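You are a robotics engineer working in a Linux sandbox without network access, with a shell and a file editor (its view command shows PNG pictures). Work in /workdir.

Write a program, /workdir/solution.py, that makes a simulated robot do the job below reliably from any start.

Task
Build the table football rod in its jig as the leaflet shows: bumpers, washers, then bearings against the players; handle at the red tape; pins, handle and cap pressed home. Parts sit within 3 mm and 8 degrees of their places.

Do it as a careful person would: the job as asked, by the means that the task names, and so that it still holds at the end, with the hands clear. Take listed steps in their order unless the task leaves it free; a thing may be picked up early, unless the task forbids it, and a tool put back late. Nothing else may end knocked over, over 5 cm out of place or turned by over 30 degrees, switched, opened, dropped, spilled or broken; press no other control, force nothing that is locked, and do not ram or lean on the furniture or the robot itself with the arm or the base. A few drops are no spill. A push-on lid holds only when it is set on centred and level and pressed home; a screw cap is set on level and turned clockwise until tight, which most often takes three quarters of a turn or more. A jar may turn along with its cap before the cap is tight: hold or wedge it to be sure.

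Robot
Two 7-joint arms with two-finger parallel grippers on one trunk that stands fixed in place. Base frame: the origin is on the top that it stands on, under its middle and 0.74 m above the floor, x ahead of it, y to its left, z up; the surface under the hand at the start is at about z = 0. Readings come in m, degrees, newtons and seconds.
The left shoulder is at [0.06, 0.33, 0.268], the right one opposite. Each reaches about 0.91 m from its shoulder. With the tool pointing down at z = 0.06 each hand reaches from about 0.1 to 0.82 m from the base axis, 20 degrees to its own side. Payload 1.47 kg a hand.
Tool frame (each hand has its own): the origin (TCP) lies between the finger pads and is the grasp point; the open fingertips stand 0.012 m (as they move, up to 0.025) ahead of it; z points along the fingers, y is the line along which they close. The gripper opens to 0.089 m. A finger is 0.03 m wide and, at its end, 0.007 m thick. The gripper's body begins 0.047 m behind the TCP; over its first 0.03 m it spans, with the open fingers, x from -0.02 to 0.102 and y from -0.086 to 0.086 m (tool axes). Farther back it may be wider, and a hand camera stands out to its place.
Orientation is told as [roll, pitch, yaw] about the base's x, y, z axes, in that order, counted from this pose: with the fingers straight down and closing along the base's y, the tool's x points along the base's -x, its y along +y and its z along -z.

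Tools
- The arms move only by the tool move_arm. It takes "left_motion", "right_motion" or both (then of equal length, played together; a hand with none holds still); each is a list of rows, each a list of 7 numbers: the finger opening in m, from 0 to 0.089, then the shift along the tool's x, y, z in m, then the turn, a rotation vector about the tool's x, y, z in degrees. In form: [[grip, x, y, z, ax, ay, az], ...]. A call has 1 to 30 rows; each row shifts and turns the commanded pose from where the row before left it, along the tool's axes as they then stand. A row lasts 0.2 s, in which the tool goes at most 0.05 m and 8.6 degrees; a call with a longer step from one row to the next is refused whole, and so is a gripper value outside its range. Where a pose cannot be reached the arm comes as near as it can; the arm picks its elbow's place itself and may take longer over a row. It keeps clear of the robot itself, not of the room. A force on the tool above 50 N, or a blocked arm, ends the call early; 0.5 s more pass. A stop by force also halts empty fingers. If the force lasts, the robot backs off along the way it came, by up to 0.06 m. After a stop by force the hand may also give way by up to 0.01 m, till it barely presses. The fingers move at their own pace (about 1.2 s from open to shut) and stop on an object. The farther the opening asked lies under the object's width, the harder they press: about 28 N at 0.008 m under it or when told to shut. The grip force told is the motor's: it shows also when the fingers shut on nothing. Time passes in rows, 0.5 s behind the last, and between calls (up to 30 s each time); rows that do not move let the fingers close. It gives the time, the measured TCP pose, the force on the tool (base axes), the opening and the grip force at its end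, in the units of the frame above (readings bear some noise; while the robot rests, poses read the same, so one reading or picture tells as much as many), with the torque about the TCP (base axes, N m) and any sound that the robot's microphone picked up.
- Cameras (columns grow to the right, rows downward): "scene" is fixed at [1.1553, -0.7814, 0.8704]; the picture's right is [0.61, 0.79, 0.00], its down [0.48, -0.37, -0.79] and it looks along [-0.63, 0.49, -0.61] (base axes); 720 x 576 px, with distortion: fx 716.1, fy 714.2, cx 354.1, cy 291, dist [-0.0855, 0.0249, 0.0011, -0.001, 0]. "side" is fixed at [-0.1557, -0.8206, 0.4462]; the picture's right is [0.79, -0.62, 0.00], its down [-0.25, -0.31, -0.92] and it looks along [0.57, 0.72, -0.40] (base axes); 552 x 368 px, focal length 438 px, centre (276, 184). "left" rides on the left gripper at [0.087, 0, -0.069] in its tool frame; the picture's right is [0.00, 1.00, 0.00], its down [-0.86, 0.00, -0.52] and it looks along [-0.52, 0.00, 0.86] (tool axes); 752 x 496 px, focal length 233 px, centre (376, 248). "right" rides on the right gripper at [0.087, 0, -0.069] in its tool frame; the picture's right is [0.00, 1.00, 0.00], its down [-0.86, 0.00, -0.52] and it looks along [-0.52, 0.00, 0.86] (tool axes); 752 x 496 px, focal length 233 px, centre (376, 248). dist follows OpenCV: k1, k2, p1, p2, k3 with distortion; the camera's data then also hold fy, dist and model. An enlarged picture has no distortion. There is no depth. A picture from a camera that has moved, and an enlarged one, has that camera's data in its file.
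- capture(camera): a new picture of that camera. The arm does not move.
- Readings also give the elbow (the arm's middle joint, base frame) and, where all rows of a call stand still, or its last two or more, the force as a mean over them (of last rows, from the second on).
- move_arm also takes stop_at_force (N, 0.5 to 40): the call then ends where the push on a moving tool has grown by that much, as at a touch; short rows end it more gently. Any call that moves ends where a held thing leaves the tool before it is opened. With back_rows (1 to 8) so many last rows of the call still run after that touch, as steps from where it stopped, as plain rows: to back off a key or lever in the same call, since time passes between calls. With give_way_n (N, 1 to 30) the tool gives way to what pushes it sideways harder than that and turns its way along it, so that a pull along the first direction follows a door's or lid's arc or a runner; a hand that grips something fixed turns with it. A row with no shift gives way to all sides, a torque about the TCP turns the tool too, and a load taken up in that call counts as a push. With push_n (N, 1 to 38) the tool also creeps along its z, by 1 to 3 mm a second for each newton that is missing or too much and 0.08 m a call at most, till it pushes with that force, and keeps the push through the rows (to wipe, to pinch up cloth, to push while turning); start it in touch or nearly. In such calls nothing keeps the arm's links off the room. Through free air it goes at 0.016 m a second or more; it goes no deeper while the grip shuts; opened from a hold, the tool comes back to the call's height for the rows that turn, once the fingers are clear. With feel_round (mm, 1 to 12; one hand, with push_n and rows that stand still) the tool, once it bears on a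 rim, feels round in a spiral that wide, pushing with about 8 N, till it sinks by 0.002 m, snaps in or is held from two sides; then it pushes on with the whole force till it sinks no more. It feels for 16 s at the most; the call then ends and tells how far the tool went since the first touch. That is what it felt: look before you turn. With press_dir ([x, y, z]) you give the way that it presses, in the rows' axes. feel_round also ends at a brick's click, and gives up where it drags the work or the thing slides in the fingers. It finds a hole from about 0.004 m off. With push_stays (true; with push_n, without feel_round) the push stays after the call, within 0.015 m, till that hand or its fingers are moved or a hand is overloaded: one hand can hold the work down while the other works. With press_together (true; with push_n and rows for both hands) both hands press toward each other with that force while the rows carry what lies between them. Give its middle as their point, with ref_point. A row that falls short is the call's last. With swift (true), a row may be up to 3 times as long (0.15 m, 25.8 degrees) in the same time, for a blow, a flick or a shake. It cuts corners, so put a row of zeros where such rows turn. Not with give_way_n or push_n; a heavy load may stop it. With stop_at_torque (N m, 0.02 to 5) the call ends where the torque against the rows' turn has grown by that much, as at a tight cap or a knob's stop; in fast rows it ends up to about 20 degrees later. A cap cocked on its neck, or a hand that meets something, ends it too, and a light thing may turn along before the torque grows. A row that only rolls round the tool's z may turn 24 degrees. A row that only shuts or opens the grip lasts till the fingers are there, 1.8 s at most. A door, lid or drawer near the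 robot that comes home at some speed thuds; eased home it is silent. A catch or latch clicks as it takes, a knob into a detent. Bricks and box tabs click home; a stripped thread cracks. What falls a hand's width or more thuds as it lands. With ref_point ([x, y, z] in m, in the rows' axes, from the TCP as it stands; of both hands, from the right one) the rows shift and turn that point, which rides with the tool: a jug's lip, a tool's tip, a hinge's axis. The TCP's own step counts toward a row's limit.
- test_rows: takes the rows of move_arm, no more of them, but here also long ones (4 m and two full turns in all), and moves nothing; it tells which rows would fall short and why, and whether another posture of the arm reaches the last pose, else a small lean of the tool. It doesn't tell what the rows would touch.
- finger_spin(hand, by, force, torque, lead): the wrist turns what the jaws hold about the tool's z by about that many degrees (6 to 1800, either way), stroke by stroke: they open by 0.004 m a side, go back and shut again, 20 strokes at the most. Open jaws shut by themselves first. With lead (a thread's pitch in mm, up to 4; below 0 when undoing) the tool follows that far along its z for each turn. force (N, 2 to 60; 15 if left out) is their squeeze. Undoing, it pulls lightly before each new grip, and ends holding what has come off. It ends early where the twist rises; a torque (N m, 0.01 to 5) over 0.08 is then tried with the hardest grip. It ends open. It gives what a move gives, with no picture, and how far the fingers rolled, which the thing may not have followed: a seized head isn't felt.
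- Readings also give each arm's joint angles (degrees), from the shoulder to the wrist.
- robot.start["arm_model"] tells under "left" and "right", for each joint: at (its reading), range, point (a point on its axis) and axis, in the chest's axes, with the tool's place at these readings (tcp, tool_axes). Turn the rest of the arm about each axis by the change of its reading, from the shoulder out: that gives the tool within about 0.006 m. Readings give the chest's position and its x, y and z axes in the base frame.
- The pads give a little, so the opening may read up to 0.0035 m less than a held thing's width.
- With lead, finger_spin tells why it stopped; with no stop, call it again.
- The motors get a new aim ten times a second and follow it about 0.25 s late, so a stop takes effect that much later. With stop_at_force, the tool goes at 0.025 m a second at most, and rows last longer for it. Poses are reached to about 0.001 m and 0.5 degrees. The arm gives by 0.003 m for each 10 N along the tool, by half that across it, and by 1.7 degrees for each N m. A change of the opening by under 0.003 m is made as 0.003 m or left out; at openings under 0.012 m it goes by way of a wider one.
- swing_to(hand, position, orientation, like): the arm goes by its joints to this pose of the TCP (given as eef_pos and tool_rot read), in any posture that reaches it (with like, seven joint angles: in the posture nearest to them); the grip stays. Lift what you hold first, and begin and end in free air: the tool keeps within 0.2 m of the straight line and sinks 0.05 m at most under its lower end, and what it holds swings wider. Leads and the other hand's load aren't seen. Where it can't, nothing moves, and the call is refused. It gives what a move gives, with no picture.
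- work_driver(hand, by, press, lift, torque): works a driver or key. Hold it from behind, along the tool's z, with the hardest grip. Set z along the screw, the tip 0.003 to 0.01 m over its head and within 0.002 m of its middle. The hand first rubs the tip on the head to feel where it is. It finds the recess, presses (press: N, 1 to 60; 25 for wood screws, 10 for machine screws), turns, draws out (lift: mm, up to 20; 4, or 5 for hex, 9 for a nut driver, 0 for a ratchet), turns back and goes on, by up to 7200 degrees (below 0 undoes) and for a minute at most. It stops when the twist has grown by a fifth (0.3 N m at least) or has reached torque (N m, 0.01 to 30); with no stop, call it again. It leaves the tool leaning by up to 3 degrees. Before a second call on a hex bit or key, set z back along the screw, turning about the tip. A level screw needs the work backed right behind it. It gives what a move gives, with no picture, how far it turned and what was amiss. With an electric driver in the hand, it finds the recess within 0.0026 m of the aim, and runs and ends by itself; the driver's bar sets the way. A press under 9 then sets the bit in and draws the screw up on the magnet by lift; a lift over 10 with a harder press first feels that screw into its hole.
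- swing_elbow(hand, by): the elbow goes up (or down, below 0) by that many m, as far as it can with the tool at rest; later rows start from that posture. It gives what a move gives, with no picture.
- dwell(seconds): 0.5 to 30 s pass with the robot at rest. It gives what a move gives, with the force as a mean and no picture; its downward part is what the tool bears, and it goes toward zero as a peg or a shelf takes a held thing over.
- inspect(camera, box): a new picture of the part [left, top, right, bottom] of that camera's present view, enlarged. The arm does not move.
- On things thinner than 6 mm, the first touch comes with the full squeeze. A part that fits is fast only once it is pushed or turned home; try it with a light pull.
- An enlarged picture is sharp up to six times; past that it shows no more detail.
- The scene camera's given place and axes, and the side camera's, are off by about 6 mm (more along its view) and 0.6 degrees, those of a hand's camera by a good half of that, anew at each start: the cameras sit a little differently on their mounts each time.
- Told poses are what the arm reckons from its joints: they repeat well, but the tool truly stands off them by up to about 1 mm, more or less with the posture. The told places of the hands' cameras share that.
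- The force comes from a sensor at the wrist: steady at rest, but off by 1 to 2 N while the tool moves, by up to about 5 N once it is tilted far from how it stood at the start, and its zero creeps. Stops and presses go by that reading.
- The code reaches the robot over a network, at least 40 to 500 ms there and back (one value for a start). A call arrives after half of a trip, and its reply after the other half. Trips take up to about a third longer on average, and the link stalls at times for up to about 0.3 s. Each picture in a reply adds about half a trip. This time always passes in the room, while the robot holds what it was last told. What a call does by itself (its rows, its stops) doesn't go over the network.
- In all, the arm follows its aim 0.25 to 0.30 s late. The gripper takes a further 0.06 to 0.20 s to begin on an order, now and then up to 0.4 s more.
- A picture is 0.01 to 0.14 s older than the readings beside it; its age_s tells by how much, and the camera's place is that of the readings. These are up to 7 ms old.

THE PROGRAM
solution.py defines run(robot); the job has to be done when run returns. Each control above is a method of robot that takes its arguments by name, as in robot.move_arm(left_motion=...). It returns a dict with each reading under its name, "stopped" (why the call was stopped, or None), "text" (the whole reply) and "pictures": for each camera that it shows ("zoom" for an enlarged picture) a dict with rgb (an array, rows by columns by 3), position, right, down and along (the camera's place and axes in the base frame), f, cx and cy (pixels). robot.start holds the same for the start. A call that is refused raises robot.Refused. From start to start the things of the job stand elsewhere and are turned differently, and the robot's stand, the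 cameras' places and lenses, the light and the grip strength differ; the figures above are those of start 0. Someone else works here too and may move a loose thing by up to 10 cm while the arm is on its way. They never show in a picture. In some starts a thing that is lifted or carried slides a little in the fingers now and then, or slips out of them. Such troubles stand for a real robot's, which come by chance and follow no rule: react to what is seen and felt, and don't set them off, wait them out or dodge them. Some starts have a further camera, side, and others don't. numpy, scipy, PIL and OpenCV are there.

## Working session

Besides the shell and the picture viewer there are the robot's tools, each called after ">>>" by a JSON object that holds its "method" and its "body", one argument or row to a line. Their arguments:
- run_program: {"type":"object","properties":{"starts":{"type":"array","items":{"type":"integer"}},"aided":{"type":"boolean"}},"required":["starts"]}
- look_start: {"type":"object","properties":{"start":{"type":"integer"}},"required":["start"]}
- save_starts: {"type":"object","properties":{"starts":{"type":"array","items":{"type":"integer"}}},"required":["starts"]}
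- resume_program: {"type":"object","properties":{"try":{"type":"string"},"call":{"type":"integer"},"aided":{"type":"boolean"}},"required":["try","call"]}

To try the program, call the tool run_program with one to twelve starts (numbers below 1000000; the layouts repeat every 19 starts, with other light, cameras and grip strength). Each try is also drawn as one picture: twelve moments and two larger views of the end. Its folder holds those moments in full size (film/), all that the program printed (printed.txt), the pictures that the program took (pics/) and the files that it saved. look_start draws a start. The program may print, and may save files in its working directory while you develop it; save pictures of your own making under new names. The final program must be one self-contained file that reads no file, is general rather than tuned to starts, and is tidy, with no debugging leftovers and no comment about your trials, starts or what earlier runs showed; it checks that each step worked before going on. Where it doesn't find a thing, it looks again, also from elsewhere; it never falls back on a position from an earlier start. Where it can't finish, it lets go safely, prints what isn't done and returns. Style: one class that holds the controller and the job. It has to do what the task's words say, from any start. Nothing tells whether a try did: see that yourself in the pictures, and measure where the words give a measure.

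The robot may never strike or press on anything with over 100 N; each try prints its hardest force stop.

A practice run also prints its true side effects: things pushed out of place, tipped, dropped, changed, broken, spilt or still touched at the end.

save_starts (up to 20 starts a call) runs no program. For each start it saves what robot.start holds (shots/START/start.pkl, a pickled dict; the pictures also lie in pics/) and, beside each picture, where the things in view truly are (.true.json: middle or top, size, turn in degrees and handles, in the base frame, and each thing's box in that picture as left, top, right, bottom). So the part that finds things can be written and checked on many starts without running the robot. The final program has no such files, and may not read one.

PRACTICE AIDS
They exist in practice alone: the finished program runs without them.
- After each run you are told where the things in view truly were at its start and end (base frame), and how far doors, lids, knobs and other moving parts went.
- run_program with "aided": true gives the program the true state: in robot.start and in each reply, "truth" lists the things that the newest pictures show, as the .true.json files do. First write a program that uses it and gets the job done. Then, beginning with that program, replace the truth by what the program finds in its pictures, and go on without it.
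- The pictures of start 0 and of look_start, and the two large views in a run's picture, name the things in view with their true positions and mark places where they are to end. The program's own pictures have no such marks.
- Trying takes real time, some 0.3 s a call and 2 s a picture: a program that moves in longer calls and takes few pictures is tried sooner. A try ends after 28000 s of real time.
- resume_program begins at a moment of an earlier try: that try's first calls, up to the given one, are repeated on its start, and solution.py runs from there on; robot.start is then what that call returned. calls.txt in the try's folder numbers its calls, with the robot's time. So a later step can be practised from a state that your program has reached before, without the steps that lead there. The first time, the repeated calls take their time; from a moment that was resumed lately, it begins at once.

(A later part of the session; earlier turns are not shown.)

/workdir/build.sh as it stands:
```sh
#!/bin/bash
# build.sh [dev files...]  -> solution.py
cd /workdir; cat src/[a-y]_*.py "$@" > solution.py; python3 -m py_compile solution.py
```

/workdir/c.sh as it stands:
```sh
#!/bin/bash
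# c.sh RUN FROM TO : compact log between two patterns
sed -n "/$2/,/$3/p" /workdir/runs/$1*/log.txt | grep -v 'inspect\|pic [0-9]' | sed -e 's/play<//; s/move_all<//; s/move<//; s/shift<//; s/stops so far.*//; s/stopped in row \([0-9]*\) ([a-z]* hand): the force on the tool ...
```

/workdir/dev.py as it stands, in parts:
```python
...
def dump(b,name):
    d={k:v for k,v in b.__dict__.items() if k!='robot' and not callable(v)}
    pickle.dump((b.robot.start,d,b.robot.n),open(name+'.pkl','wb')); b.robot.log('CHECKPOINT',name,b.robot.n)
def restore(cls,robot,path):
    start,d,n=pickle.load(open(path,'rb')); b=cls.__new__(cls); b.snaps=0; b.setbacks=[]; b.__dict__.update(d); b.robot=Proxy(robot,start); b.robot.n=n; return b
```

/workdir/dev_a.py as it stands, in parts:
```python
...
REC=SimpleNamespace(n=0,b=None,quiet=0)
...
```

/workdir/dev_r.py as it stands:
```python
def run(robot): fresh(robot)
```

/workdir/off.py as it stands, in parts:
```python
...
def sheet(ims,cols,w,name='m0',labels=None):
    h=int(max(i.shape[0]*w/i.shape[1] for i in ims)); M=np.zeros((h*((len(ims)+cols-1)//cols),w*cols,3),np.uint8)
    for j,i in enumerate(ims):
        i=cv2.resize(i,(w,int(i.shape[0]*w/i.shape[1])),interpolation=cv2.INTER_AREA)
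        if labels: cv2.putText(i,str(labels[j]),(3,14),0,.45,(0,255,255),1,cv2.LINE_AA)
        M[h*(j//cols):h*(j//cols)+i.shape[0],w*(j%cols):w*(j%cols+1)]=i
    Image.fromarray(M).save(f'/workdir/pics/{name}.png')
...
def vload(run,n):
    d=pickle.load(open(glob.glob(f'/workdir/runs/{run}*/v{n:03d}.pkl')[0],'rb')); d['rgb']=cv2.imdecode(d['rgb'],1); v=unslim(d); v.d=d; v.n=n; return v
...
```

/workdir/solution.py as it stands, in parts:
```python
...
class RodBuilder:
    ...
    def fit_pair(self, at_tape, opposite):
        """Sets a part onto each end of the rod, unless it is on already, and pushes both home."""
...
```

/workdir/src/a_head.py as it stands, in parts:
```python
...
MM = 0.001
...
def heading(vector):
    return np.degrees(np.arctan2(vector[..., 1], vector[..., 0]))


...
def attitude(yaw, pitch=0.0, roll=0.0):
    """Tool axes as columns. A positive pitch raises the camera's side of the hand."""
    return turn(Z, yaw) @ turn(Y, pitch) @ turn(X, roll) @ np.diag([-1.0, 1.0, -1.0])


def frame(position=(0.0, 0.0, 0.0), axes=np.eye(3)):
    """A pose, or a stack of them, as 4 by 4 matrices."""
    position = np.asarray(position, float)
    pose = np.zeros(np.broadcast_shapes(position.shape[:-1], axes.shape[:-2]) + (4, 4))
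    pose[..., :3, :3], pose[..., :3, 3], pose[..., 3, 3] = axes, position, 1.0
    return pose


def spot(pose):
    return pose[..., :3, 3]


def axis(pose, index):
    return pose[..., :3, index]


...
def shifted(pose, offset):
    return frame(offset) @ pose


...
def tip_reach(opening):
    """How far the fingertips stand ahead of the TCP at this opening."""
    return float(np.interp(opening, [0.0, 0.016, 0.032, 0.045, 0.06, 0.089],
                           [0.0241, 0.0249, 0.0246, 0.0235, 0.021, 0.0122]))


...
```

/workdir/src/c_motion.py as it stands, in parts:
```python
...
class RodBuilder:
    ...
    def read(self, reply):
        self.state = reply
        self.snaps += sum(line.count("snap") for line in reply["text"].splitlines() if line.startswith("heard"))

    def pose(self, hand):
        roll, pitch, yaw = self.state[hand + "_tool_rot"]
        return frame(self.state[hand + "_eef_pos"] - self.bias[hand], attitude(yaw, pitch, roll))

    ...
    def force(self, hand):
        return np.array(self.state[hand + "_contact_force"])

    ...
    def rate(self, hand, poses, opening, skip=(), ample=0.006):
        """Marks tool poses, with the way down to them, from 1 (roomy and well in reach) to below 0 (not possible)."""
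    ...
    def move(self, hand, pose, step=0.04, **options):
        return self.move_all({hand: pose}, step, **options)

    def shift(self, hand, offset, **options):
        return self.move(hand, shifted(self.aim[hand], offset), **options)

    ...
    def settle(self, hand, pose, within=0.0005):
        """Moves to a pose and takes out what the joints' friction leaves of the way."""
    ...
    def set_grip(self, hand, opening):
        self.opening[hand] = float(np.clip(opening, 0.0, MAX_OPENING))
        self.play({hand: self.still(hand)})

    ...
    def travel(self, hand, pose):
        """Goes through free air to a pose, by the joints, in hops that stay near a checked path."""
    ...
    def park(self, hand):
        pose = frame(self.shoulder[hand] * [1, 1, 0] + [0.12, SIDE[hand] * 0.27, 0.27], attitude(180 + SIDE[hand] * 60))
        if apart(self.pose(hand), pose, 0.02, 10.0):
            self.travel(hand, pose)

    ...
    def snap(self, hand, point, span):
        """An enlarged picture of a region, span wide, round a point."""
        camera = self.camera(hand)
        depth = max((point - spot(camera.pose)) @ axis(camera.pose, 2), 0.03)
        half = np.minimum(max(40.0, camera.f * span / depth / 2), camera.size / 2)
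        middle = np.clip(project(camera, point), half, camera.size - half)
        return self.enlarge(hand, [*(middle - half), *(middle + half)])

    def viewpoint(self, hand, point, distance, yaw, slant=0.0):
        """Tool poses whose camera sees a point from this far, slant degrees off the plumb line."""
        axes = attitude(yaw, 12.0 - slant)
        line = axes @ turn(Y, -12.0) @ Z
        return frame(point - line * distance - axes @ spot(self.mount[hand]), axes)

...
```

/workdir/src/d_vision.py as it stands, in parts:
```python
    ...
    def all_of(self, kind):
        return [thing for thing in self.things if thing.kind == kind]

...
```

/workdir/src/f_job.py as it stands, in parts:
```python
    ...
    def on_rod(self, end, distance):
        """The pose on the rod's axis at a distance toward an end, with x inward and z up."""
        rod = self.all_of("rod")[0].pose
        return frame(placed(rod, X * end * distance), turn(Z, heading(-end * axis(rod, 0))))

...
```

View /workdir/pics/m0.png

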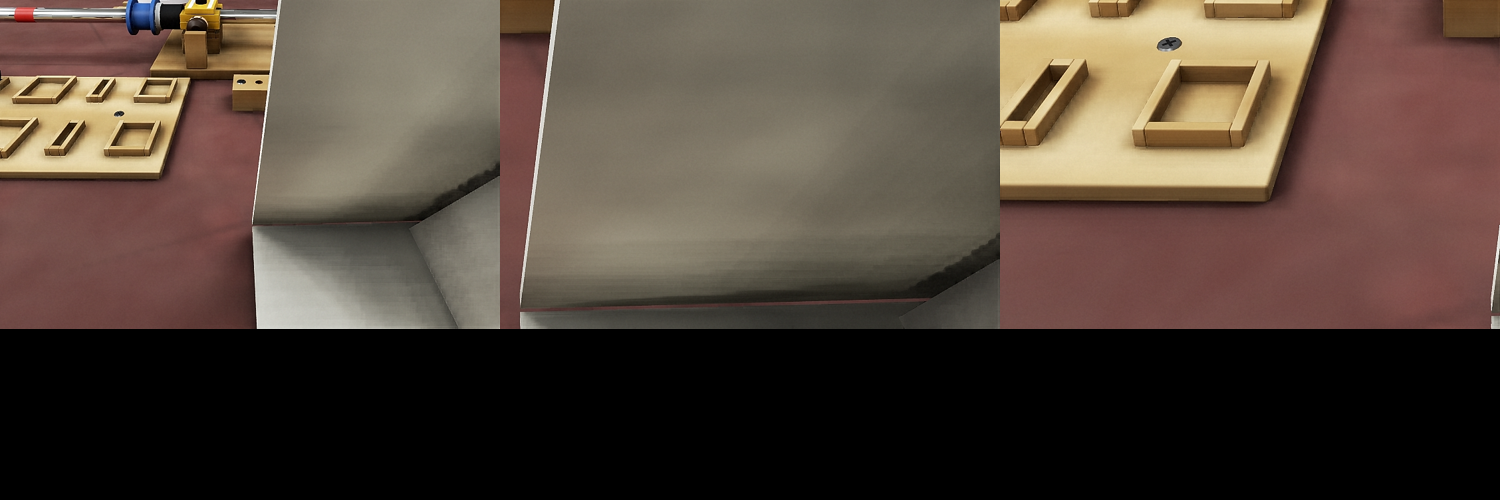

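```bash
cd /workdir; ls pics | head -40; ls runs/00[3-9]_start0/pics | head -40 | tr '\n' ' '
```

```text
m.png
m0.png
m1.png
m2.png
runs/003_start0/pics: 000_left.json 000_left.png 000_right.json 000_right.png 000_scene.json 000_scene.png 000_side.json 000_side.png 004_right.json 004_right.png 005_zoom.json 005_zoom.png 008_right.json 008_right.png 009_zoom.json 009_zoom.png 010_zoom.json 010_zoom.png  runs/004_start0/pics: 000_left.json 000_left.png 000_right.json 000_right.png 000_scene.json 000_scene.png 000_side.json 000_side.png 003_right.json 003_right.png 006_right.json 006_right.png 008_zoom.json 008_zoom.png 009_zoom.json 009_zoom.png 010_zoom.json 010_zoom.png 011_zoom.json 
```

View /workdir/runs/036_start0/k0.png

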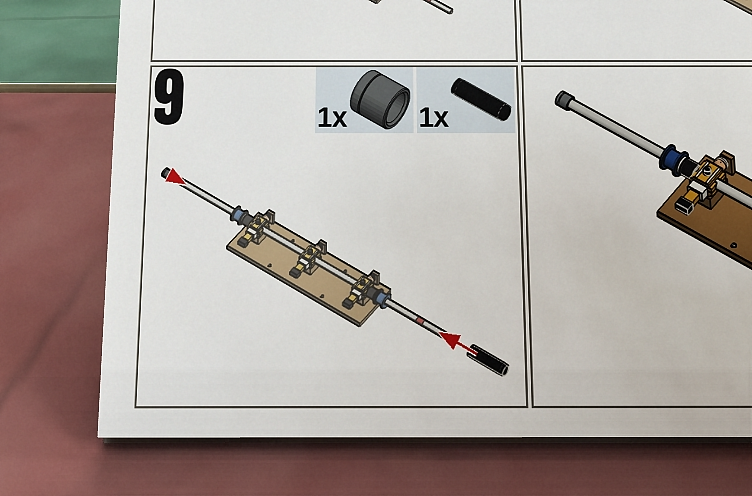

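```bash
cd /workdir; grep -h CHECKPOINT runs/057_start282/log.txt | tr '\n' ' '; for r in 039 042 044; do sed -n '/^def run(robot)/,$p' runs/${r}_start0/solution.py | cut -c1-200 | head -9; done
cat > dev_t.py <<'E'
def run(robot):
    b=restore(Dev,robot,glob.glob('/workdir/runs/057_start282/ck_chest_1.pkl')[0]); REC.b=b; L=b.robot.log
    r=b.fit_pair('handle','cap'); L('A',r,b.snaps); print('A',r,b.snaps); dump(b,'end')
E
./build.sh dev.py dev_a.py dev_t.py
```

```text
CHECKPOINT ck_room_for_the_players 63 CHECKPOINT ck_player_1 86 CHECKPOINT ck_player_2 123 CHECKPOINT ck_player_3 152 CHECKPOINT ck_room_at_the_ends 180 CHECKPOINT ck_room_for_the_rod 180 CHECKPOINT ck_rod 180 CHECKPOINT ck_chest_1 289 CHECKPOINT ck_chest_2 325 CHECKPOINT ck_chest_3 360 CHECKPOINT ck_pin_1 388 CHECKPOINT ck_pin_2 496 CHECKPOINT ck_pin_3 606 CHECKPOINT ck_bumpers 717 CHECKPOINT ck_washers 878 CHECKPOINT ck_bearings 979 CHECKPOINT ck_handle_and_cap 1072 CHECKPOINT ck_last_look 1212 CHECKPOINT end 1225 def run(robot):
    b=raw(robot,'028','handle',1060)
    for h,i in (('left',2),('right',1),('right',0)):
        b.park(OTHER[h]); p=b.hole(i); t=frame([p[0],p[1],.0615+tip_reach(.012)],attitude(0.0))
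        b.set_grip(h,0.024); b.travel(h,shifted(t,Z*.04)); b.settle(h,t); b.set_grip(h,0.004); f=[]
        for k in range(4): b.shift(h,Z*0.001,step=.002); f.append((round(spot(b.pose(h))[2]*1e3,1),b.force(h)[2]))
        b.robot.log('PULL',i,b.width(h),f); b.settle(h,t); b.set_grip(h,0.024); b.shift(h,Z*.05)
def run(robot):
    b=raw(robot,'028','handle',1060); h='left'
    play=b.play
    def p(*a,**k):
        r=play(*a,**k)
        if 'heard' in b.state['text']: raise SystemExit
        return r
    b.play=p; L=b.robot.log
    try:
def run(robot):
    b=restore(Dev,robot,glob.glob('/workdir/runs/025*/ck_bumper_at_the_handle_end.pkl')[0]); REC.b=b; L=b.robot.log
    for k in ('cap','handle'):
        t=b.all_of(k)[0]; L(k,spot(t.pose),axis(t.pose,0))
    b.fit_on_end('cap',1); tru(b,'cap','player rod')
    b.fit_on_end('handle',-1); tru(b,'cap','player rod')
    dump(b,'end')
```

>>> {"method": "resume_program", "body": {
  "try": "057_start282",
  "call": 289
}}

```text
start 282: the program ran to its end; ended at 721 s after 146 calls; force stops 0; side effects: none; picture: runs/059_start282/film.png
truly, at the start (base frame, m): football player middle [0.412, 0.203, 0.013], turned 90.0 degrees; player chest middle [0.295, 0.187, 0.007], turned -29.0 degrees; football player middle [0.401, 0.28, 0.013], turned -97.0 degrees; player chest middle [0.414, -0.025, 0.007], turned 17.0 degrees; football player middle [0.406, 0.356, 0.013], turned -94.0 degrees; player chest middle [0.528, 0.197, 0.007], turned -154.0 degrees; player rod middle [0.188, -0.07, 0.022], turned 90.0 degrees; rod bumper middle [0.405, -0.27, 0.019], turned 90.0 degrees; rod bumper middle [0.473, -0.27, 0.019], turned 90.0 degrees; rod washer middle [0.405, -0.318, 0.021], turned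 90.0 degrees; rod washer middle [0.473, -0.318, 0.021], turned 90.0 degrees; rod bearing middle [0.405, -0.366, 0.025], turned -126.0 degrees; rod bearing middle [0.473, -0.366, 0.025], turned -126.0 degrees; end cap middle [0.473, -0.439, 0.017], turned -90.0 degrees; push pin middle [0.383, -0.109, 0.004], turned 88.0 degrees; push pin middle [0.418, 0.039, 0.004], turned 138.0 degrees
truly, at the end (base frame, m): football player middle [0.296, -0.071, 0.043], turned -90.0 degrees; player chest middle [0.44, 0.12, 0.007], turned -90.0 degrees; football player middle [0.296, -0.241, 0.043], turned -90.0 degrees; player chest middle [0.414, -0.025, 0.007], turned 17.0 degrees; football player middle [0.296, 0.1, 0.043], turned -90.0 degrees; player chest middle [0.528, 0.197, 0.007], turned -154.0 degrees; player rod middle [0.31, -0.071, 0.045], turned 0.0 degrees; rod bumper middle [0.405, -0.27, 0.019], turned 90.0 degrees; rod bumper middle [0.473, -0.27, 0.019], turned 90.0 degrees; rod washer middle [0.405, -0.318, 0.021], turned 90.0 degrees; rod washer middle [0.473, -0.318, 0.021], turned 90.0 degrees; rod bearing middle [0.405, -0.366, 0.025], turned -126.0 degrees; rod bearing middle [0.473, -0.366, 0.025], turned -126.0 degrees; end cap middle [0.31, 0.364, 0.045], turned -180.0 degrees; push pin middle [0.383, -0.109, 0.004], turned 88.0 degrees; push pin middle [0.418, 0.039, 0.004], turned 138.0 degrees
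A True 1
```

```bash
cd /workdir; cat > dev_t.py <<'E'
def run(robot):
    b=restore(Dev,robot,glob.glob('/workdir/runs/057_start282/ck_last_look.pkl')[0]); REC.b=b; L=b.robot.log; h='left'
    cap=b.all_of('cap')[0]; b.park('right'); c=spot(b.on_rod(1,.435)); inward=axis(b.on_rod(1,0),0); side=np.cross(Z,inward)
    up=frame(c+Z*(tip_reach(.022)-.009),attitude(heading(inward)+180))
    # side views of the hanging cap
    b.set_grip(h,0.04)
    for yaw in (0,180):
        p=b.viewpoint(h,c,0.16,yaw,55.0)
        if b.rate(h,p[None],0.04)[0]>0: b.travel(h,p); b.snap(h,c,0.05)
    b.travel(h,shifted(up,Z*.05)); b.settle(h,up); b.set_grip(h,0.0); n=b.snaps
    b.shift(h,-inward*.022,step=.002); b.settle(h,shifted(up,-inward*.022+Z*.0005)); b.shift(h,inward*.018,step=.001,stop_at_force=4.0)
    rng=np.random.default_rng(0); out=[]
    for dz in (0.5,1.0,0.0,1.4,0.75,0.25,-0.4):
        for dx in (0,.4,-.4,.8,-.8,1.3,-1.3):
            t=shifted(up,(side*dx+Z*dz)*MM); b.settle(h,shifted(t,-inward*.004),0.0003)
            b.shift(h,inward*.007,step=.0005,stop_at_force=2.5); p=spot(b.pose(h))-spot(up); f=b.force(h)
            b.shift(h,inward*.0045,step=.001,rest=1); q=spot(b.pose(h))-spot(up)
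            L('GRID',dx,dz,np.round([p@inward*1e3,p@side*1e3,p[2]*1e3,q@inward*1e3],1),f,b.force(h),b.snaps-n)
            b.move(h,b.pose(h))
            if b.snaps>n: print('SNAP',dx,dz); return
    b.set_grip(h,0.04); b.shift(h,Z*.05); print('none')
E
./build.sh dev.py dev_a.py dev_t.py
```

```text
(no output)
```

>>> {"method": "resume_program", "body": {
  "try": "057_start282",
  "call": 1212
}}

```text
start 282: the program ran to its end; ended at 2608 s after 459 calls; force stops 0; side effects: none; picture: runs/060_start282/film.png
truly, at the start (base frame, m): football player middle [0.412, 0.203, 0.013], turned 90.0 degrees; player chest middle [0.295, 0.187, 0.007], turned -29.0 degrees; football player middle [0.401, 0.28, 0.013], turned -97.0 degrees; player chest middle [0.414, -0.025, 0.007], turned 17.0 degrees; football player middle [0.406, 0.356, 0.013], turned -94.0 degrees; player chest middle [0.528, 0.197, 0.007], turned -154.0 degrees; player rod middle [0.188, -0.07, 0.022], turned 90.0 degrees; rod bumper middle [0.405, -0.27, 0.019], turned 90.0 degrees; rod bumper middle [0.473, -0.27, 0.019], turned 90.0 degrees; rod washer middle [0.405, -0.318, 0.021], turned 90.0 degrees; rod washer middle [0.473, -0.318, 0.021], turned 90.0 degrees; rod bearing middle [0.405, -0.366, 0.025], turned -126.0 degrees; rod bearing middle [0.473, -0.366, 0.025], turned -126.0 degrees; end cap middle [0.473, -0.439, 0.017], turned -90.0 degrees; push pin middle [0.383, -0.109, 0.004], turned 88.0 degrees; push pin middle [0.418, 0.039, 0.004], turned 138.0 degrees
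truly, at the end (base frame, m): football player middle [0.296, -0.071, 0.043], turned -90.0 degrees; player chest middle [0.309, 0.099, 0.053], turned -90.0 degrees; football player middle [0.296, -0.241, 0.043], turned -90.0 degrees; player chest middle [0.31, -0.071, 0.053], turned 90.0 degrees; football player middle [0.295, 0.099, 0.043], turned -90.0 degrees; player chest middle [0.311, -0.241, 0.053], turned -90.0 degrees; player rod middle [0.31, -0.071, 0.046], turned 0.0 degrees; rod bumper middle [0.31, -0.272, 0.045], turned 0.0 degrees; rod bumper middle [0.309, 0.131, 0.045], turned 0.0 degrees; rod washer middle [0.31, -0.286, 0.045], turned 0.0 degrees; rod washer middle [0.309, 0.144, 0.045], turned 0.0 degrees; rod bearing middle [0.309, 0.161, 0.045], turned 0.0 degrees; rod bearing middle [0.31, -0.302, 0.045], turned 0.0 degrees; end cap middle [0.308, 0.363, 0.045], turned 0.0 degrees; push pin middle [0.309, 0.099, 0.052], turned 44.0 degrees; push pin middle [0.31, -0.071, 0.052], turned 44.0 degrees
none
```

```bash
cd /workdir; grep -h "GRID" runs/060*/log.txt | cut -c1-100 | awk 'NR%2==1'; grep -h "pic " runs/060*/log.txt; python3 - <<'E'
import sys; sys.argv=['x']
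exec(open('/workdir/off.py').read())
import glob,re
ns=[int(f[-7:-4]) for f in sorted(glob.glob('/workdir/runs/060*/v*.pkl'))]
sheet([vload('060',n).d['rgb'] for n in ns],2,750)
E
```

```text
GRID 0 0.5 [0.7 0.4 0.  1.4] [-0.4  0.7 -1.1] [-1.  14.7 -0.6] 0
GRID -0.4 0.5 [ 0.8 -0.3  0.4  1.2] [-0.2  0.5 -0.3] [-0.7 15.3 -0.4] 0
GRID -0.8 0.5 [ 0.8 -0.3 -0.1  1.3] [-0.4  0.7 -0.8] [-0.8 15.3 -0.5] 0
GRID -1.3 0.5 [ 0.8 -1.3  0.1  1.2] [ 0.3  0.7 -0.7] [-0.7 14.9 -0.8] 0
GRID 0.4 1.0 [1.  0.7 0.6 1.3] [-0.4  1.1 -1.2] [-0.6 14.4 -0.7] 0
GRID 0.8 1.0 [0.8 0.9 0.5 1.5] [-0.1  1.  -1.5] [-0.9 15.  -0.9] 0
GRID 1.3 1.0 [0.8 1.4 1.  1.3] [-0.3  0.8 -1.2] [-0.7 14.4 -1. ] 0
GRID 0 0.0 [ 1.  -0.3 -0.3  1.6] [-0.6  0.7  0. ] [-0.8 15.2 -0.3] 0
GRID -0.4 0.0 [ 1.  -0.5 -0.4  1.3] [-0.4  2.8 -0.7] [-0.9 15.5 -0.6] 0
GRID -0.8 0.0 [ 0.8 -0.7 -0.3  1.2] [ 0.3  0.8 -0.3] [-0.4 15.2 -0.4] 0
GRID -1.3 0.0 [ 0.8 -1.5 -0.5  1.2] [ 1.3  0.5 -0.4] [ 0.3 14.8 -0.5] 0
GRID 0.4 1.4 [0.8 0.5 1.1 1.4] [-0.2  0.9 -1.3] [-0.6 14.4 -0.7] 0
GRID 0.8 1.4 [0.9 1.3 1.4 1.4] [-0.4  1.3 -1.2] [-0.4 14.8 -0.6] 0
GRID 1.3 1.4 [0.8 1.4 1.  1.4] [-0.6  1.5 -1.3] [-0.6 14.7 -1. ] 0
GRID 0 0.75 [0.9 0.3 0.  1.5] [-0.1  1.2 -1.3] [-0.6 15.4 -0.6] 0
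GRID -0.4 0.75 [ 0.8 -0.3  0.4  1.6] [ 0.4  1.  -1.2] [-0.4 15.3 -0.3] 0
GRID -0.8 0.75 [ 0.6 -0.5  0.5  1.5] [ 0.5  0.4 -1.1] [-0.5 15.2 -0.9] 0
GRID -1.3 0.75 [ 0.8 -0.9 -0.1  1.5] [ 0.5  0.4 -0.6] [ 0.  15.2 -0.6] 0
GRID 0.4 0.25 [ 1.   0.9 -0.2  1.4] [-0.1  0.6 -1.3] [ 0.  14.4 -0.9] 0
GRID 0.8 0.25 [0.8 0.5 0.  1.4] [ 0.2  1.2 -1.1] [-0.3 14.5 -1. ] 0
GRID 1.3 0.25 [1.1 0.6 0.2 1.5] [ 0.5  1.  -1.5] [-0.8 14.4 -0.8] 0
GRID 0 -0.4 [ 1.1  0.3 -1.1  1.6] [ 0.2  0.6 -0.5] [-0.3 14.9 -0.8] 0
GRID -0.4 -0.4 [ 0.9 -0.1 -0.6  1.4] [-0.2  1.3 -0.5] [-0.3 15.2 -0.5] 0
GRID -0.8 -0.4 [ 0.8 -0.4 -0.6  1.3] [ 0.   1.  -0.4] [-0.1 15.5 -0.6] 0
GRID -1.3 -0.4 [ 0.9 -1.2 -0.7  1.6] [ 0.8  0.7 -0.7] [ 0.  15.6 -0.6] 0
   pic 115
```

View /workdir/pics/m0.png

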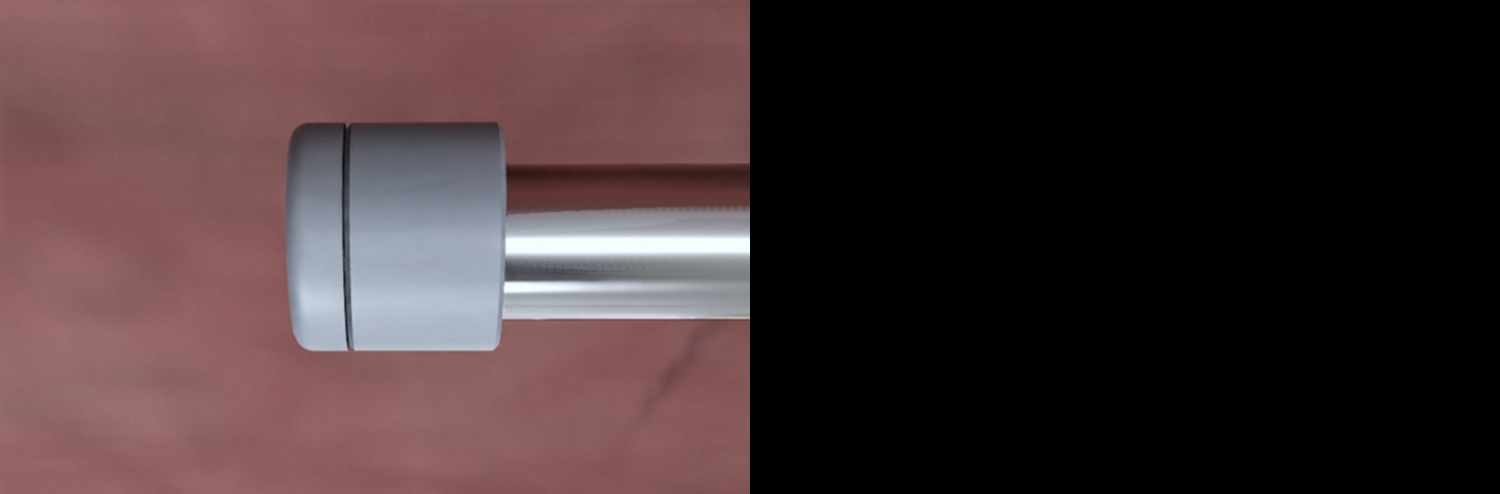

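```bash
cd /workdir; ./build.sh dev.py dev_a.py dev_r.py
```

```text
(no output)
```

>>> {"method": "run_program", "body": {
  "starts": [287,289,292,293,295,296,297]
}}

```text
start 287: the program ran to its end; ended at 1876 s after 1448 calls; force stops 0; side effects: none; picture: runs/061_start287/film.png
truly, at the start (base frame, m): football player middle [0.381, 0.153, 0.013], turned -87.0 degrees; player chest middle [0.592, 0.162, 0.007], turned -164.0 degrees; football player middle [0.367, 0.235, 0.013], turned -96.0 degrees; player chest middle [0.408, -0.003, 0.007], turned -168.0 degrees; football player middle [0.528, 0.382, 0.013], turned 160.0 degrees; player chest middle [0.45, -0.238, 0.007], turned -22.0 degrees; player rod middle [0.188, -0.12, 0.022], turned 90.0 degrees; rod bumper middle [0.405, -0.32, 0.019], turned 90.0 degrees; rod bumper middle [0.473, -0.32, 0.019], turned 90.0 degrees; rod washer middle [0.405, -0.368, 0.021], turned 90.0 degrees; rod washer middle [0.473, -0.368, 0.021], turned 90.0 degrees; rod bearing middle [0.405, -0.416, 0.025], turned -126.0 degrees; rod bearing middle [0.473, -0.416, 0.025], turned -126.0 degrees; end cap middle [0.473, -0.489, 0.017], turned -90.0 degrees; push pin middle [0.233, -0.396, 0.004], turned 176.0 degrees; push pin middle [0.229, -0.353, 0.004], turned -141.0 degrees
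truly, at the end (base frame, m): football player middle [0.296, -0.29, 0.043], turned -90.0 degrees; player chest middle [0.31, -0.29, 0.053], turned 90.0 degrees; football player middle [0.296, -0.12, 0.043], turned -90.0 degrees; player chest middle [0.31, -0.121, 0.053], turned -90.0 degrees; football player middle [0.295, 0.05, 0.043], turned -90.0 degrees; player chest middle [0.309, 0.049, 0.053], turned 90.0 degrees; player rod middle [0.309, -0.121, 0.045], turned 0.0 degrees; rod bumper middle [0.31, -0.322, 0.045], turned 0.0 degrees; rod bumper middle [0.309, 0.081, 0.045], turned 0.0 degrees; rod washer middle [0.31, -0.335, 0.045], turned 0.0 degrees; rod washer middle [0.309, 0.094, 0.045], turned 0.0 degrees; rod bearing middle [0.309, 0.111, 0.045], turned 0.0 degrees; rod bearing middle [0.31, -0.352, 0.045], turned 0.0 degrees; end cap middle [0.309, 0.314, 0.045], turned 0.0 degrees; push pin middle [0.309, -0.12, 0.052], turned 134.0 degrees; push pin middle [0.31, -0.29, 0.052], turned 46.0 degrees
rod again
pin 3 Lost
washers again
washers again
handle and cap Lost
All parts are on their seats and pressed, but 4 of 5 push fits were heard to snap.

start 289: the program ran to its end; ended at 599 s after 338 calls; force stops 0; side effects: none; picture: runs/061_start289/film.png
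truly, at the start (base frame, m): football player middle [0.363, 0.27, 0.013], turned -116.0 degrees; player chest middle [0.447, 0.073, 0.007], turned -115.0 degrees; football player middle [0.459, 0.374, 0.013], turned -70.0 degrees; player chest middle [0.253, 0.273, 0.007], turned -142.0 degrees; football player middle [0.294, 0.487, 0.013], turned -109.0 degrees; player chest middle [0.304, -0.214, 0.007], turned -50.0 degrees; player rod middle [0.188, 0.03, 0.022], turned 90.0 degrees; rod bumper middle [0.405, -0.17, 0.019], turned 90.0 degrees; rod bumper middle [0.473, -0.17, 0.019], turned 90.0 degrees; rod washer middle [0.405, -0.218, 0.021], turned 90.0 degrees; rod washer middle [0.473, -0.218, 0.021], turned 90.0 degrees; rod bearing middle [0.405, -0.266, 0.025], turned -126.0 degrees; rod bearing middle [0.473, -0.266, 0.025], turned -126.0 degrees; end cap middle [0.473, -0.339, 0.017], turned -90.0 degrees; push pin middle [0.081, -0.058, 0.004], turned 29.0 degrees; push pin middle [0.323, -0.271, 0.004], turned 115.0 degrees
truly, at the end (base frame, m): football player middle [0.296, 0.2, 0.043], turned -90.0 degrees; player chest middle [0.447, 0.073, 0.007], turned -115.0 degrees; football player middle [0.296, -0.14, 0.043], turned -90.0 degrees; player chest middle [0.48, 0.301, 0.007], turned 120.0 degrees; football player middle [0.296, 0.03, 0.043], turned -90.0 degrees; player chest middle [0.44, 0.161, 0.007], turned 90.0 degrees; player rod middle [0.188, 0.03, 0.022], turned 90.0 degrees; rod bumper middle [0.405, -0.17, 0.019], turned 90.0 degrees; rod bumper middle [0.473, -0.17, 0.019], turned 90.0 degrees; rod washer middle [0.405, -0.218, 0.021], turned 90.0 degrees; rod washer middle [0.473, -0.218, 0.021], turned 90.0 degrees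; rod bearing middle [0.405, -0.266, 0.025], turned -126.0 degrees; rod bearing middle [0.473, -0.266, 0.025], turned -126.0 degrees; end cap middle [0.473, -0.339, 0.017], turned -90.0 degrees; push pin middle [0.081, -0.058, 0.004], turned 29.0 degrees; push pin middle [0.24, -0.32, 0.004], turned 149.0 degrees
Stopped: the rod is out of reach. Not done: rod, chest 1, chest 2, chest 3, pin 1, pin 2, pin 3, bumpers, washers, bearings, handle and cap, last look

start 292: the program ran to its end; ended at 592 s after 392 calls; force stops 0; side effects: none; picture: runs/061_start292/film.png
truly, at the start (base frame, m): football player middle [0.422, 0.207, 0.013], turned -81.0 degrees; player chest middle [0.393, 0.044, 0.007], turned -85.0 degrees; football player middle [0.485, 0.299, 0.013], turned -72.0 degrees; player chest middle [0.263, 0.211, 0.007], turned 81.0 degrees; football player middle [0.266, 0.349, 0.013], turned -157.0 degrees; player chest middle [0.32, 0.222, 0.007], turned 3.0 degrees; player rod middle [0.188, -0.07, 0.022], turned 90.0 degrees; rod bumper middle [0.405, -0.27, 0.019], turned 90.0 degrees; rod bumper middle [0.473, -0.27, 0.019], turned 90.0 degrees; rod washer middle [0.405, -0.318, 0.021], turned 90.0 degrees; rod washer middle [0.473, -0.318, 0.021], turned 90.0 degrees; rod bearing middle [0.405, -0.366, 0.025], turned -126.0 degrees; rod bearing middle [0.473, -0.366, 0.025], turned -126.0 degrees; end cap middle [0.473, -0.439, 0.017], turned -90.0 degrees; push pin middle [0.223, -0.14, 0.004], turned 54.0 degrees; push pin middle [0.441, -0.086, 0.004], turned 151.0 degrees
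truly, at the end (base frame, m): football player middle [0.296, -0.24, 0.043], turned -90.0 degrees; player chest middle [0.393, 0.044, 0.007], turned -85.0 degrees; football player middle [0.296, -0.07, 0.043], turned -90.0 degrees; player chest middle [0.263, 0.211, 0.007], turned 81.0 degrees; football player middle [0.296, 0.1, 0.043], turned -90.0 degrees; player chest middle [0.31, -0.238, 0.053], turned -91.0 degrees; player rod middle [0.31, -0.07, 0.046], turned 0.0 degrees; rod bumper middle [0.405, -0.27, 0.019], turned 90.0 degrees; rod bumper middle [0.473, -0.27, 0.019], turned 90.0 degrees; rod washer middle [0.405, -0.318, 0.021], turned 90.0 degrees; rod washer middle [0.473, -0.318, 0.021], turned 90.0 degrees; rod bearing middle [0.405, -0.366, 0.025], turned -126.0 degrees; rod bearing middle [0.473, -0.366, 0.025], turned -126.0 degrees; end cap middle [0.473, -0.439, 0.017], turned -90.0 degrees; push pin middle [0.223, -0.14, 0.004], turned 54.0 degrees; push pin middle [0.441, -0.086, 0.004], turned 151.0 degrees
chest 1 Lost
Stopped: the chest was not found again. Not done: chest 1, chest 2, chest 3, pin 1, pin 2, pin 3, bumpers, washers, bearings, handle and cap, last look

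start 293: the program ran to its end; ended at 934 s after 561 calls; force stops 0; side effects: none; picture: runs/061_start293/film.png
truly, at the start (base frame, m): football player middle [0.408, 0.132, 0.013], turned -149.0 degrees; player chest middle [0.245, 0.181, 0.007], turned 41.0 degrees; football player middle [0.413, 0.252, 0.013], turned -84.0 degrees; player chest middle [0.261, 0.288, 0.007], turned 12.0 degrees; football player middle [0.382, 0.397, 0.013], turned 73.0 degrees; player chest middle [0.397, -0.041, 0.007], turned -27.0 degrees; player rod middle [0.188, -0.07, 0.022], turned 90.0 degrees; rod bumper middle [0.405, -0.27, 0.019], turned 90.0 degrees; rod bumper middle [0.473, -0.27, 0.019], turned 90.0 degrees; rod washer middle [0.405, -0.318, 0.021], turned 90.0 degrees; rod washer middle [0.473, -0.318, 0.021], turned 90.0 degrees; rod bearing middle [0.405, -0.366, 0.025], turned -126.0 degrees; rod bearing middle [0.473, -0.366, 0.025], turned -126.0 degrees; end cap middle [0.473, -0.439, 0.017], turned -90.0 degrees; push pin middle [0.442, -0.098, 0.004], turned -178.0 degrees; push pin middle [0.107, -0.211, 0.004], turned 54.0 degrees
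truly, at the end (base frame, m): football player middle [0.296, 0.1, 0.043], turned -90.0 degrees; player chest middle [0.31, -0.239, 0.053], turned 89.0 degrees; football player middle [0.296, -0.24, 0.043], turned -90.0 degrees; player chest middle [0.31, -0.07, 0.053], turned 90.0 degrees; football player middle [0.296, -0.07, 0.043], turned -90.0 degrees; player chest middle [0.397, -0.041, 0.007], turned -27.0 degrees; player rod middle [0.31, -0.07, 0.046], turned 0.0 degrees; rod bumper middle [0.405, -0.27, 0.019], turned 90.0 degrees; rod bumper middle [0.473, -0.27, 0.019], turned 90.0 degrees; rod washer middle [0.405, -0.318, 0.021], turned 90.0 degrees; rod washer middle [0.473, -0.318, 0.021], turned 90.0 degrees; rod bearing middle [0.405, -0.366, 0.025], turned -126.0 degrees; rod bearing middle [0.473, -0.366, 0.025], turned -126.0 degrees; end cap middle [0.473, -0.439, 0.017], turned -90.0 degrees; push pin middle [0.442, -0.098, 0.004], turned -178.0 degrees; push pin middle [0.107, -0.211, 0.004], turned 54.0 degrees
Stopped: a chest could not be taken. Not done: chest 3, pin 1, pin 2, pin 3, bumpers, washers, bearings, handle and cap, last look

start 295: the program ran to its end; ended at 1816 s after 1325 calls; force stops 0; side effects: none; picture: runs/061_start295/film.png
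truly, at the start (base frame, m): football player middle [0.416, 0.122, 0.013], turned -87.0 degrees; player chest middle [0.58, 0.147, 0.007], turned -87.0 degrees; football player middle [0.43, 0.225, 0.013], turned -88.0 degrees; player chest middle [0.266, 0.162, 0.007], turned -13.0 degrees; football player middle [0.332, 0.311, 0.013], turned -77.0 degrees; player chest middle [0.425, 0.0, 0.007], turned 19.0 degrees; player rod middle [0.188, -0.12, 0.022], turned 90.0 degrees; rod bumper middle [0.405, -0.32, 0.019], turned 90.0 degrees; rod bumper middle [0.473, -0.32, 0.019], turned 90.0 degrees; rod washer middle [0.405, -0.368, 0.021], turned 90.0 degrees; rod washer middle [0.473, -0.368, 0.021], turned 90.0 degrees; rod bearing middle [0.405, -0.416, 0.025], turned -126.0 degrees; rod bearing middle [0.473, -0.416, 0.025], turned -126.0 degrees; end cap middle [0.473, -0.489, 0.017], turned -90.0 degrees; push pin middle [0.222, -0.015, 0.004], turned 60.0 degrees; push pin middle [0.258, -0.35, 0.004], turned -26.0 degrees
truly, at the end (base frame, m): football player middle [0.297, -0.29, 0.043], turned -90.0 degrees; player chest middle [0.31, 0.049, 0.053], turned 90.0 degrees; football player middle [0.296, -0.12, 0.043], turned -90.0 degrees; player chest middle [0.31, -0.12, 0.053], turned -90.0 degrees; football player middle [0.296, 0.049, 0.043], turned -90.0 degrees; player chest middle [0.311, -0.29, 0.053], turned 90.0 degrees; player rod middle [0.31, -0.121, 0.045], turned 0.0 degrees; rod bumper middle [0.311, -0.321, 0.045], turned 0.0 degrees; rod bumper middle [0.31, 0.081, 0.045], turned 0.0 degrees; rod washer middle [0.31, -0.335, 0.045], turned 0.0 degrees; rod washer middle [0.31, 0.094, 0.045], turned 0.0 degrees; rod bearing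 middle [0.31, 0.111, 0.045], turned 0.0 degrees; rod bearing middle [0.31, -0.351, 0.045], turned 0.0 degrees; end cap middle [0.31, 0.314, 0.045], turned 0.0 degrees; push pin middle [0.31, 0.049, 0.051], turned 31.0 degrees; push pin middle [0.31, -0.12, 0.052], turned 45.0 degrees
bearings Lost
All parts are on their seats and pressed, but 4 of 5 push fits were heard to snap.

start 296: the program ran to its end; ended at 1768 s after 1295 calls; force stops 0; side effects: none; picture: runs/061_start296/film.png
truly, at the start (base frame, m): football player middle [0.422, 0.166, 0.014], turned -74.0 degrees; player chest middle [0.546, 0.219, 0.007], turned -90.0 degrees; football player middle [0.259, 0.271, 0.013], turned 28.0 degrees; player chest middle [0.455, 0.08, 0.007], turned 128.0 degrees; football player middle [0.443, 0.28, 0.013], turned -86.0 degrees; player chest middle [0.456, -0.097, 0.007], turned -18.0 degrees; player rod middle [0.188, -0.07, 0.022], turned 90.0 degrees; rod bumper middle [0.405, -0.27, 0.019], turned 90.0 degrees; rod bumper middle [0.473, -0.27, 0.019], turned 90.0 degrees; rod washer middle [0.405, -0.318, 0.021], turned 90.0 degrees; rod washer middle [0.473, -0.318, 0.021], turned 90.0 degrees; rod bearing middle [0.405, -0.366, 0.025], turned -126.0 degrees; rod bearing middle [0.473, -0.366, 0.025], turned -126.0 degrees; end cap middle [0.473, -0.439, 0.017], turned -90.0 degrees; push pin middle [0.224, -0.177, 0.004], turned -62.0 degrees; push pin middle [0.231, 0.152, 0.004], turned 22.0 degrees
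truly, at the end (base frame, m): football player middle [0.296, -0.241, 0.043], turned -90.0 degrees; player chest middle [0.31, -0.07, 0.053], turned 90.0 degrees; football player middle [0.295, 0.099, 0.043], turned -90.0 degrees; player chest middle [0.31, -0.24, 0.053], turned -90.0 degrees; football player middle [0.296, -0.071, 0.043], turned -90.0 degrees; player chest middle [0.309, 0.099, 0.053], turned 90.0 degrees; player rod middle [0.31, -0.071, 0.045], turned -180.0 degrees; rod bumper middle [0.31, -0.272, 0.045], turned -180.0 degrees; rod bumper middle [0.309, 0.13, 0.045], turned -180.0 degrees; rod washer middle [0.31, -0.285, 0.045], turned -180.0 degrees; rod washer middle [0.309, 0.144, 0.045], turned -180.0 degrees; rod bearing middle [0.31, 0.16, 0.045], turned -180.0 degrees; rod bearing middle [0.311, -0.302, 0.045], turned -180.0 degrees; end cap middle [0.309, 0.364, 0.045], turned -180.0 degrees; push pin middle [0.309, 0.099, 0.051], turned -60.0 degrees; push pin middle [0.31, -0.241, 0.052], turned 45.0 degrees
chest 1 Lost
All parts are on their seats and pressed, but 4 of 5 push fits were heard to snap.

start 297: the program ran to its end; ended at 1777 s after 1243 calls; force stops 0; side effects: none; picture: runs/061_start297/film.png
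truly, at the start (base frame, m): football player middle [0.422, 0.16, 0.013], turned 173.0 degrees; player chest middle [0.46, -0.181, 0.007], turned 125.0 degrees; football player middle [0.418, 0.281, 0.013], turned -96.0 degrees; player chest middle [0.285, 0.299, 0.007], turned 18.0 degrees; football player middle [0.397, 0.374, 0.013], turned -117.0 degrees; player chest middle [0.407, 0.006, 0.007], turned 131.0 degrees; player rod middle [0.188, -0.07, 0.022], turned 90.0 degrees; rod bumper middle [0.405, -0.27, 0.019], turned 90.0 degrees; rod bumper middle [0.473, -0.27, 0.019], turned 90.0 degrees; rod washer middle [0.405, -0.318, 0.021], turned 90.0 degrees; rod washer middle [0.473, -0.318, 0.021], turned 90.0 degrees; rod bearing middle [0.405, -0.366, 0.025], turned -126.0 degrees; rod bearing middle [0.473, -0.366, 0.025], turned -126.0 degrees; end cap middle [0.473, -0.439, 0.017], turned -90.0 degrees; push pin middle [0.447, -0.064, 0.004], turned -18.0 degrees; push pin middle [0.575, -0.355, 0.004], turned 82.0 degrees
truly, at the end (base frame, m): football player middle [0.297, -0.071, 0.043], turned -90.0 degrees; player chest middle [0.311, 0.099, 0.053], turned 90.0 degrees; football player middle [0.297, -0.241, 0.043], turned -90.0 degrees; player chest middle [0.311, -0.071, 0.053], turned 90.0 degrees; football player middle [0.297, 0.099, 0.043], turned -90.0 degrees; player chest middle [0.311, -0.24, 0.053], turned -90.0 degrees; player rod middle [0.311, -0.071, 0.045], turned 0.0 degrees; rod bumper middle [0.31, -0.272, 0.045], turned 0.0 degrees; rod bumper middle [0.311, 0.131, 0.045], turned 180.0 degrees; rod washer middle [0.311, -0.494, 0.045], turned 0.0 degrees; rod washer middle [0.14, 0.001, 0.015], turned 178.0 degrees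; rod bearing middle [0.405, -0.366, 0.025], turned -126.0 degrees; rod bearing middle [0.473, -0.366, 0.025], turned -126.0 degrees; end cap middle [0.473, -0.439, 0.017], turned -90.0 degrees; push pin middle [0.311, -0.241, 0.051], turned 48.0 degrees; push pin middle [0.311, -0.071, 0.051], turned 123.0 degrees
rod again
rod again
washers again
washers again
washers again
washers Lost
washers again
washers again
washers again
washers again
Stopped: washers did not pass its check. Not done: washers, bearings, handle and cap, last look
```

```bash
cd /workdir; grep -c leant runs/061*/log.txt; echo; W=150 ./c.sh 061_start292 "CHECKPOINT ck_chest_1" "CHECKPOINT end" | grep -v "travel\|swing" | sed -n '14,48p'; echo; W=150 ./c.sh 061_start293 "CHECKPOINT ck_chest_3" "CHECKPOINT end" | grep -v "travel\|swing" | head -40
```

```text
runs/061_start287/log.txt:0
runs/061_start289/log.txt:0
runs/061_start292/log.txt:0
runs/061_start293/log.txt:0
runs/061_start295/log.txt:0
runs/061_start296/log.txt:0
runs/061_start297/log.txt:0

256 settle  L p[440.9,120.1,63.4] r[-0.1,0.2,-0.4] F[0.1,0.1,0.3] w50.0/0   
257 pick <4.0N> L p[441.0,120.2,51.6] r[-0.1,0.2,-0.4] F[0.1,0,0.3] w50.0/0   
258 settle<pick  L p[440.9,120.2,51.7] r[-0.1,0.2,-0.4] F[0.1,0,0.2] w50.0/0   
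259 pick <4.0N> L p[441.0,120.0,33.8] r[-0.1,0.2,-0.4] F[0,0.1,0.2] w50.0/0   
260 settle<pick  L p[440.8,120.2,33.6] r[-0.1,0.2,-0.4] F[0,0.0,0.1] w50.0/0   
261 set_grip<pick<fetch<fit_chest  L p[440.8,120.1,33.6] r[-0.1,0.2,-0.4] F[0,0.2,0.2] w30.0/27   
262 pick  L p[440.5,120.3,45.6] r[-0.1,0.2,-0.4] F[0.2,0.1,0] w30.0/28   
263 pick  L p[440.4,120.1,83.4] r[0,0.3,-0.4] F[-0.1,0,-0.1] w30.0/28   
   fit chest v[39] m0.62 [309.6,-240.3,95.4] h-0.3 d [0.3,-0.4,-0.1] [-0.1,-0.3,0]
   fit chest v[39] m0.63 [309.5,-240.3,95.6] h-0.3 d [0.4,-0.4,-0.3] [-0.1,-0.5,0]
  INHAND chest ok [ 0.3 -0.4 -0.1] 0.3
267 settle<bring  L p[312.3,-238.8,92.6] r[0,0.6,-0.3] F[0.2,0.3,0.1] w19.6/0  STOP stopped in row 3 (left hand): the held thing left the tool; the co
STEP chest 1 Lost
268 set_grip<release<let_go  L p[312.0,-239.1,92.8] r[-0.1,0.6,-0.3] F[0,0.0,0.1] w33.3/0   
269 release  L p[312.2,-238.8,107.5] r[-0.1,0.6,-0.3] F[0,0.0,0.4] w33.3/0   
270 release  L p[311.9,-238.2,141.2] r[0,0.6,-0.3] F[-0.2,0.3,-0.3] w33.3/0   
  DETECT chest []
  DETECT chest []
  DETECT chest []
  DETECT chest []
CHECKPOINT end 392

CHECKPOINT ck_chest_3 430
  PLAN chest 1 right direct 0.26 w30 dem0.00
435 set_grip<pick<fetch<fit_chest  R p[179.3,-599.9,269.7] r[0,-0.2,119.9] F[0.1,-0.7,-0.2] w35.3/0   
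   fit chest v[47] m0.83 [397.5,-41.0,0] h-117.1 d [-0.5,0.1,0] [0,0.0,-0.2]
   fit chest v[47] m0.83 [397.5,-41.0,0] h-117.1 d [-0.5,0.1,0] [0,0.0,-0.2]
441 settle<pick  R p[397.5,-40.8,63.7] r[0.1,0,-116.8] F[0.2,-0.7,0] w35.3/0   
442 pick <4.0N> R p[397.7,-40.6,51.4] r[0.1,-0.1,-116.8] F[0.3,-0.7,0.2] w35.3/0   
443 settle<pick  R p[397.8,-40.5,51.6] r[0.1,0,-116.8] F[0.4,-0.9,0.1] w35.3/0   
444 settle  R p[397.8,-40.5,51.6] r[0.1,0,-116.8] F[0.2,-1.0,0.1] w35.3/0   
445 settle  R p[396.9,-41.3,51.7] r[0.1,0,-116.8] F[0.2,-0.8,0.2] w35.3/0   
446 settle  R p[397.0,-41.2,51.8] r[0.1,0,-116.8] F[0.1,-0.9,0.1] w35.3/0   
447 settle  R p[397.8,-40.4,51.8] r[0.1,0,-116.8] F[0.1,-0.9,-0.1] w35.3/0   
448 settle  R p[397.7,-40.6,51.7] r[0.1,0,-116.8] F[0.4,-0.8,0.1] w35.3/0   
449 pick <4.0N> R p[397.9,-41.5,36.5] r[0,-0.1,-116.8] F[0.2,-1.1,0.4] w35.3/0  STOP r8
450 pick  R p[397.3,-41.9,86.3] r[0.1,0,-116.8] F[-0.2,-1.4,-0.6] w35.3/0   
  PLAN chest 1 left direct 0.30 w30 dem0.00
455 set_grip<pick<fetch<fit_chest  L p[180.3,600.1,270.1] r[0.1,-0.1,-119.8] F[0.2,-0.2,0.5] w35.0/0   
   fit chest v[48] m0.85 [397.3,-41.0,0] h-117.0 d [0.1,-0.3,0] [0,0.0,0]
   fit chest v[48] m0.85 [397.3,-41.0,0] h-117.0 d [0.1,-0.3,0] [0,0.0,0]
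461 settle<pick  L p[396.9,-40.9,63.7] r[0,0.0,-117.3] F[0.4,-0.5,0.7] w35.0/0   
462 pick <4.0N> L p[397.4,-41.3,51.7] r[0,0.0,-117.3] F[0.3,-0.7,0.7] w35.0/0   
463 settle<pick  L p[397.4,-41.3,52.0] r[0,0.0,-117.3] F[0.3,-0.7,0.7] w35.0/0   
464 pick <4.0N> L p[397.8,-41.6,36.4] r[0,0.0,-117.3] F[0.3,-0.5,1.2] w35.0/0  STOP r8
465 pick  L p[397.7,-41.6,86.3] r[0,0.0,-117.3] F[-0.1,-0.4,0.3] w35.0/0   
  PLAN chest 1 left direct 0.26 w30 dem0.00
466 set_grip<pick<fetch<fit_chest  L p[398.0,-41.9,86.3] r[0,0.0,-117.3] F[-0.1,-0.6,0.3] w35.0/0   
   fit chest v[49] m0.85 [397.3,-41.2,0] h-117.0 d [0.2,0.1,0] [0,0.0,0]
   fit chest v[49] m0.85 [397.3,-41.2,0] h-117.0 d [0.2,0.1,0] [0,0.0,0]
471 settle<pick  L p[397.0,-41.3,63.8] r[0,-0.1,63.0] F[0.2,-0.7,0.7] w35.0/0   
472 pick <4.0N> L p[397.0,-41.4,52.1] r[0,-0.1,63.0] F[-0.2,-0.4,0.5] w35.0/0   
473 settle<pick  L p[396.9,-41.3,52.2] r[0,-0.1,63.0] F[-0.2,-0.4,0.6] w35.0/0   
474 pick <4.0N> L p[397.7,-41.3,36.3] r[0.1,-0.1,63.0] F[-0.1,-0.1,1.7] w35.3/0  STOP r8
475 pick  L p[397.6,-41.1,86.2] r[0,-0.1,63.0] F[0.2,-0.3,0.6] w35.0/0   
  PLAN chest 1 right direct 0.25 w30 dem0.00
480 set_grip<pick<fetch<fit_chest  R p[180.2,-599.6,270.1] r[0,-0.1,120.0] F[0.2,-0.8,-0.1] w35.3/0   
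   fit chest v[50] m0.85 [397.3,-41.0,0] h-117.0 d [-0.1,-0.1,0] [0,0.0,0]
   fit chest v[50] m0.85 [397.3,-41.0,0] h-117.0 d [-0.1,-0.1,0] [0,0.0,0]
486 settle<pick  R p[396.8,-41.2,63.0] r[0,0.0,63.0] F[0.1,-0.5,-0.3] w35.3/0   
487 settle  R p[397.0,-41.1,63.3] r[-0.1,-0.1,63.0] F[0.2,-0.6,-0.2] w35.3/0   
488 pick <4.0N> R p[397.0,-40.7,51.4] r[0,0.0,63.0] F[-0.2,-0.6,0.1] w35.3/0   
```

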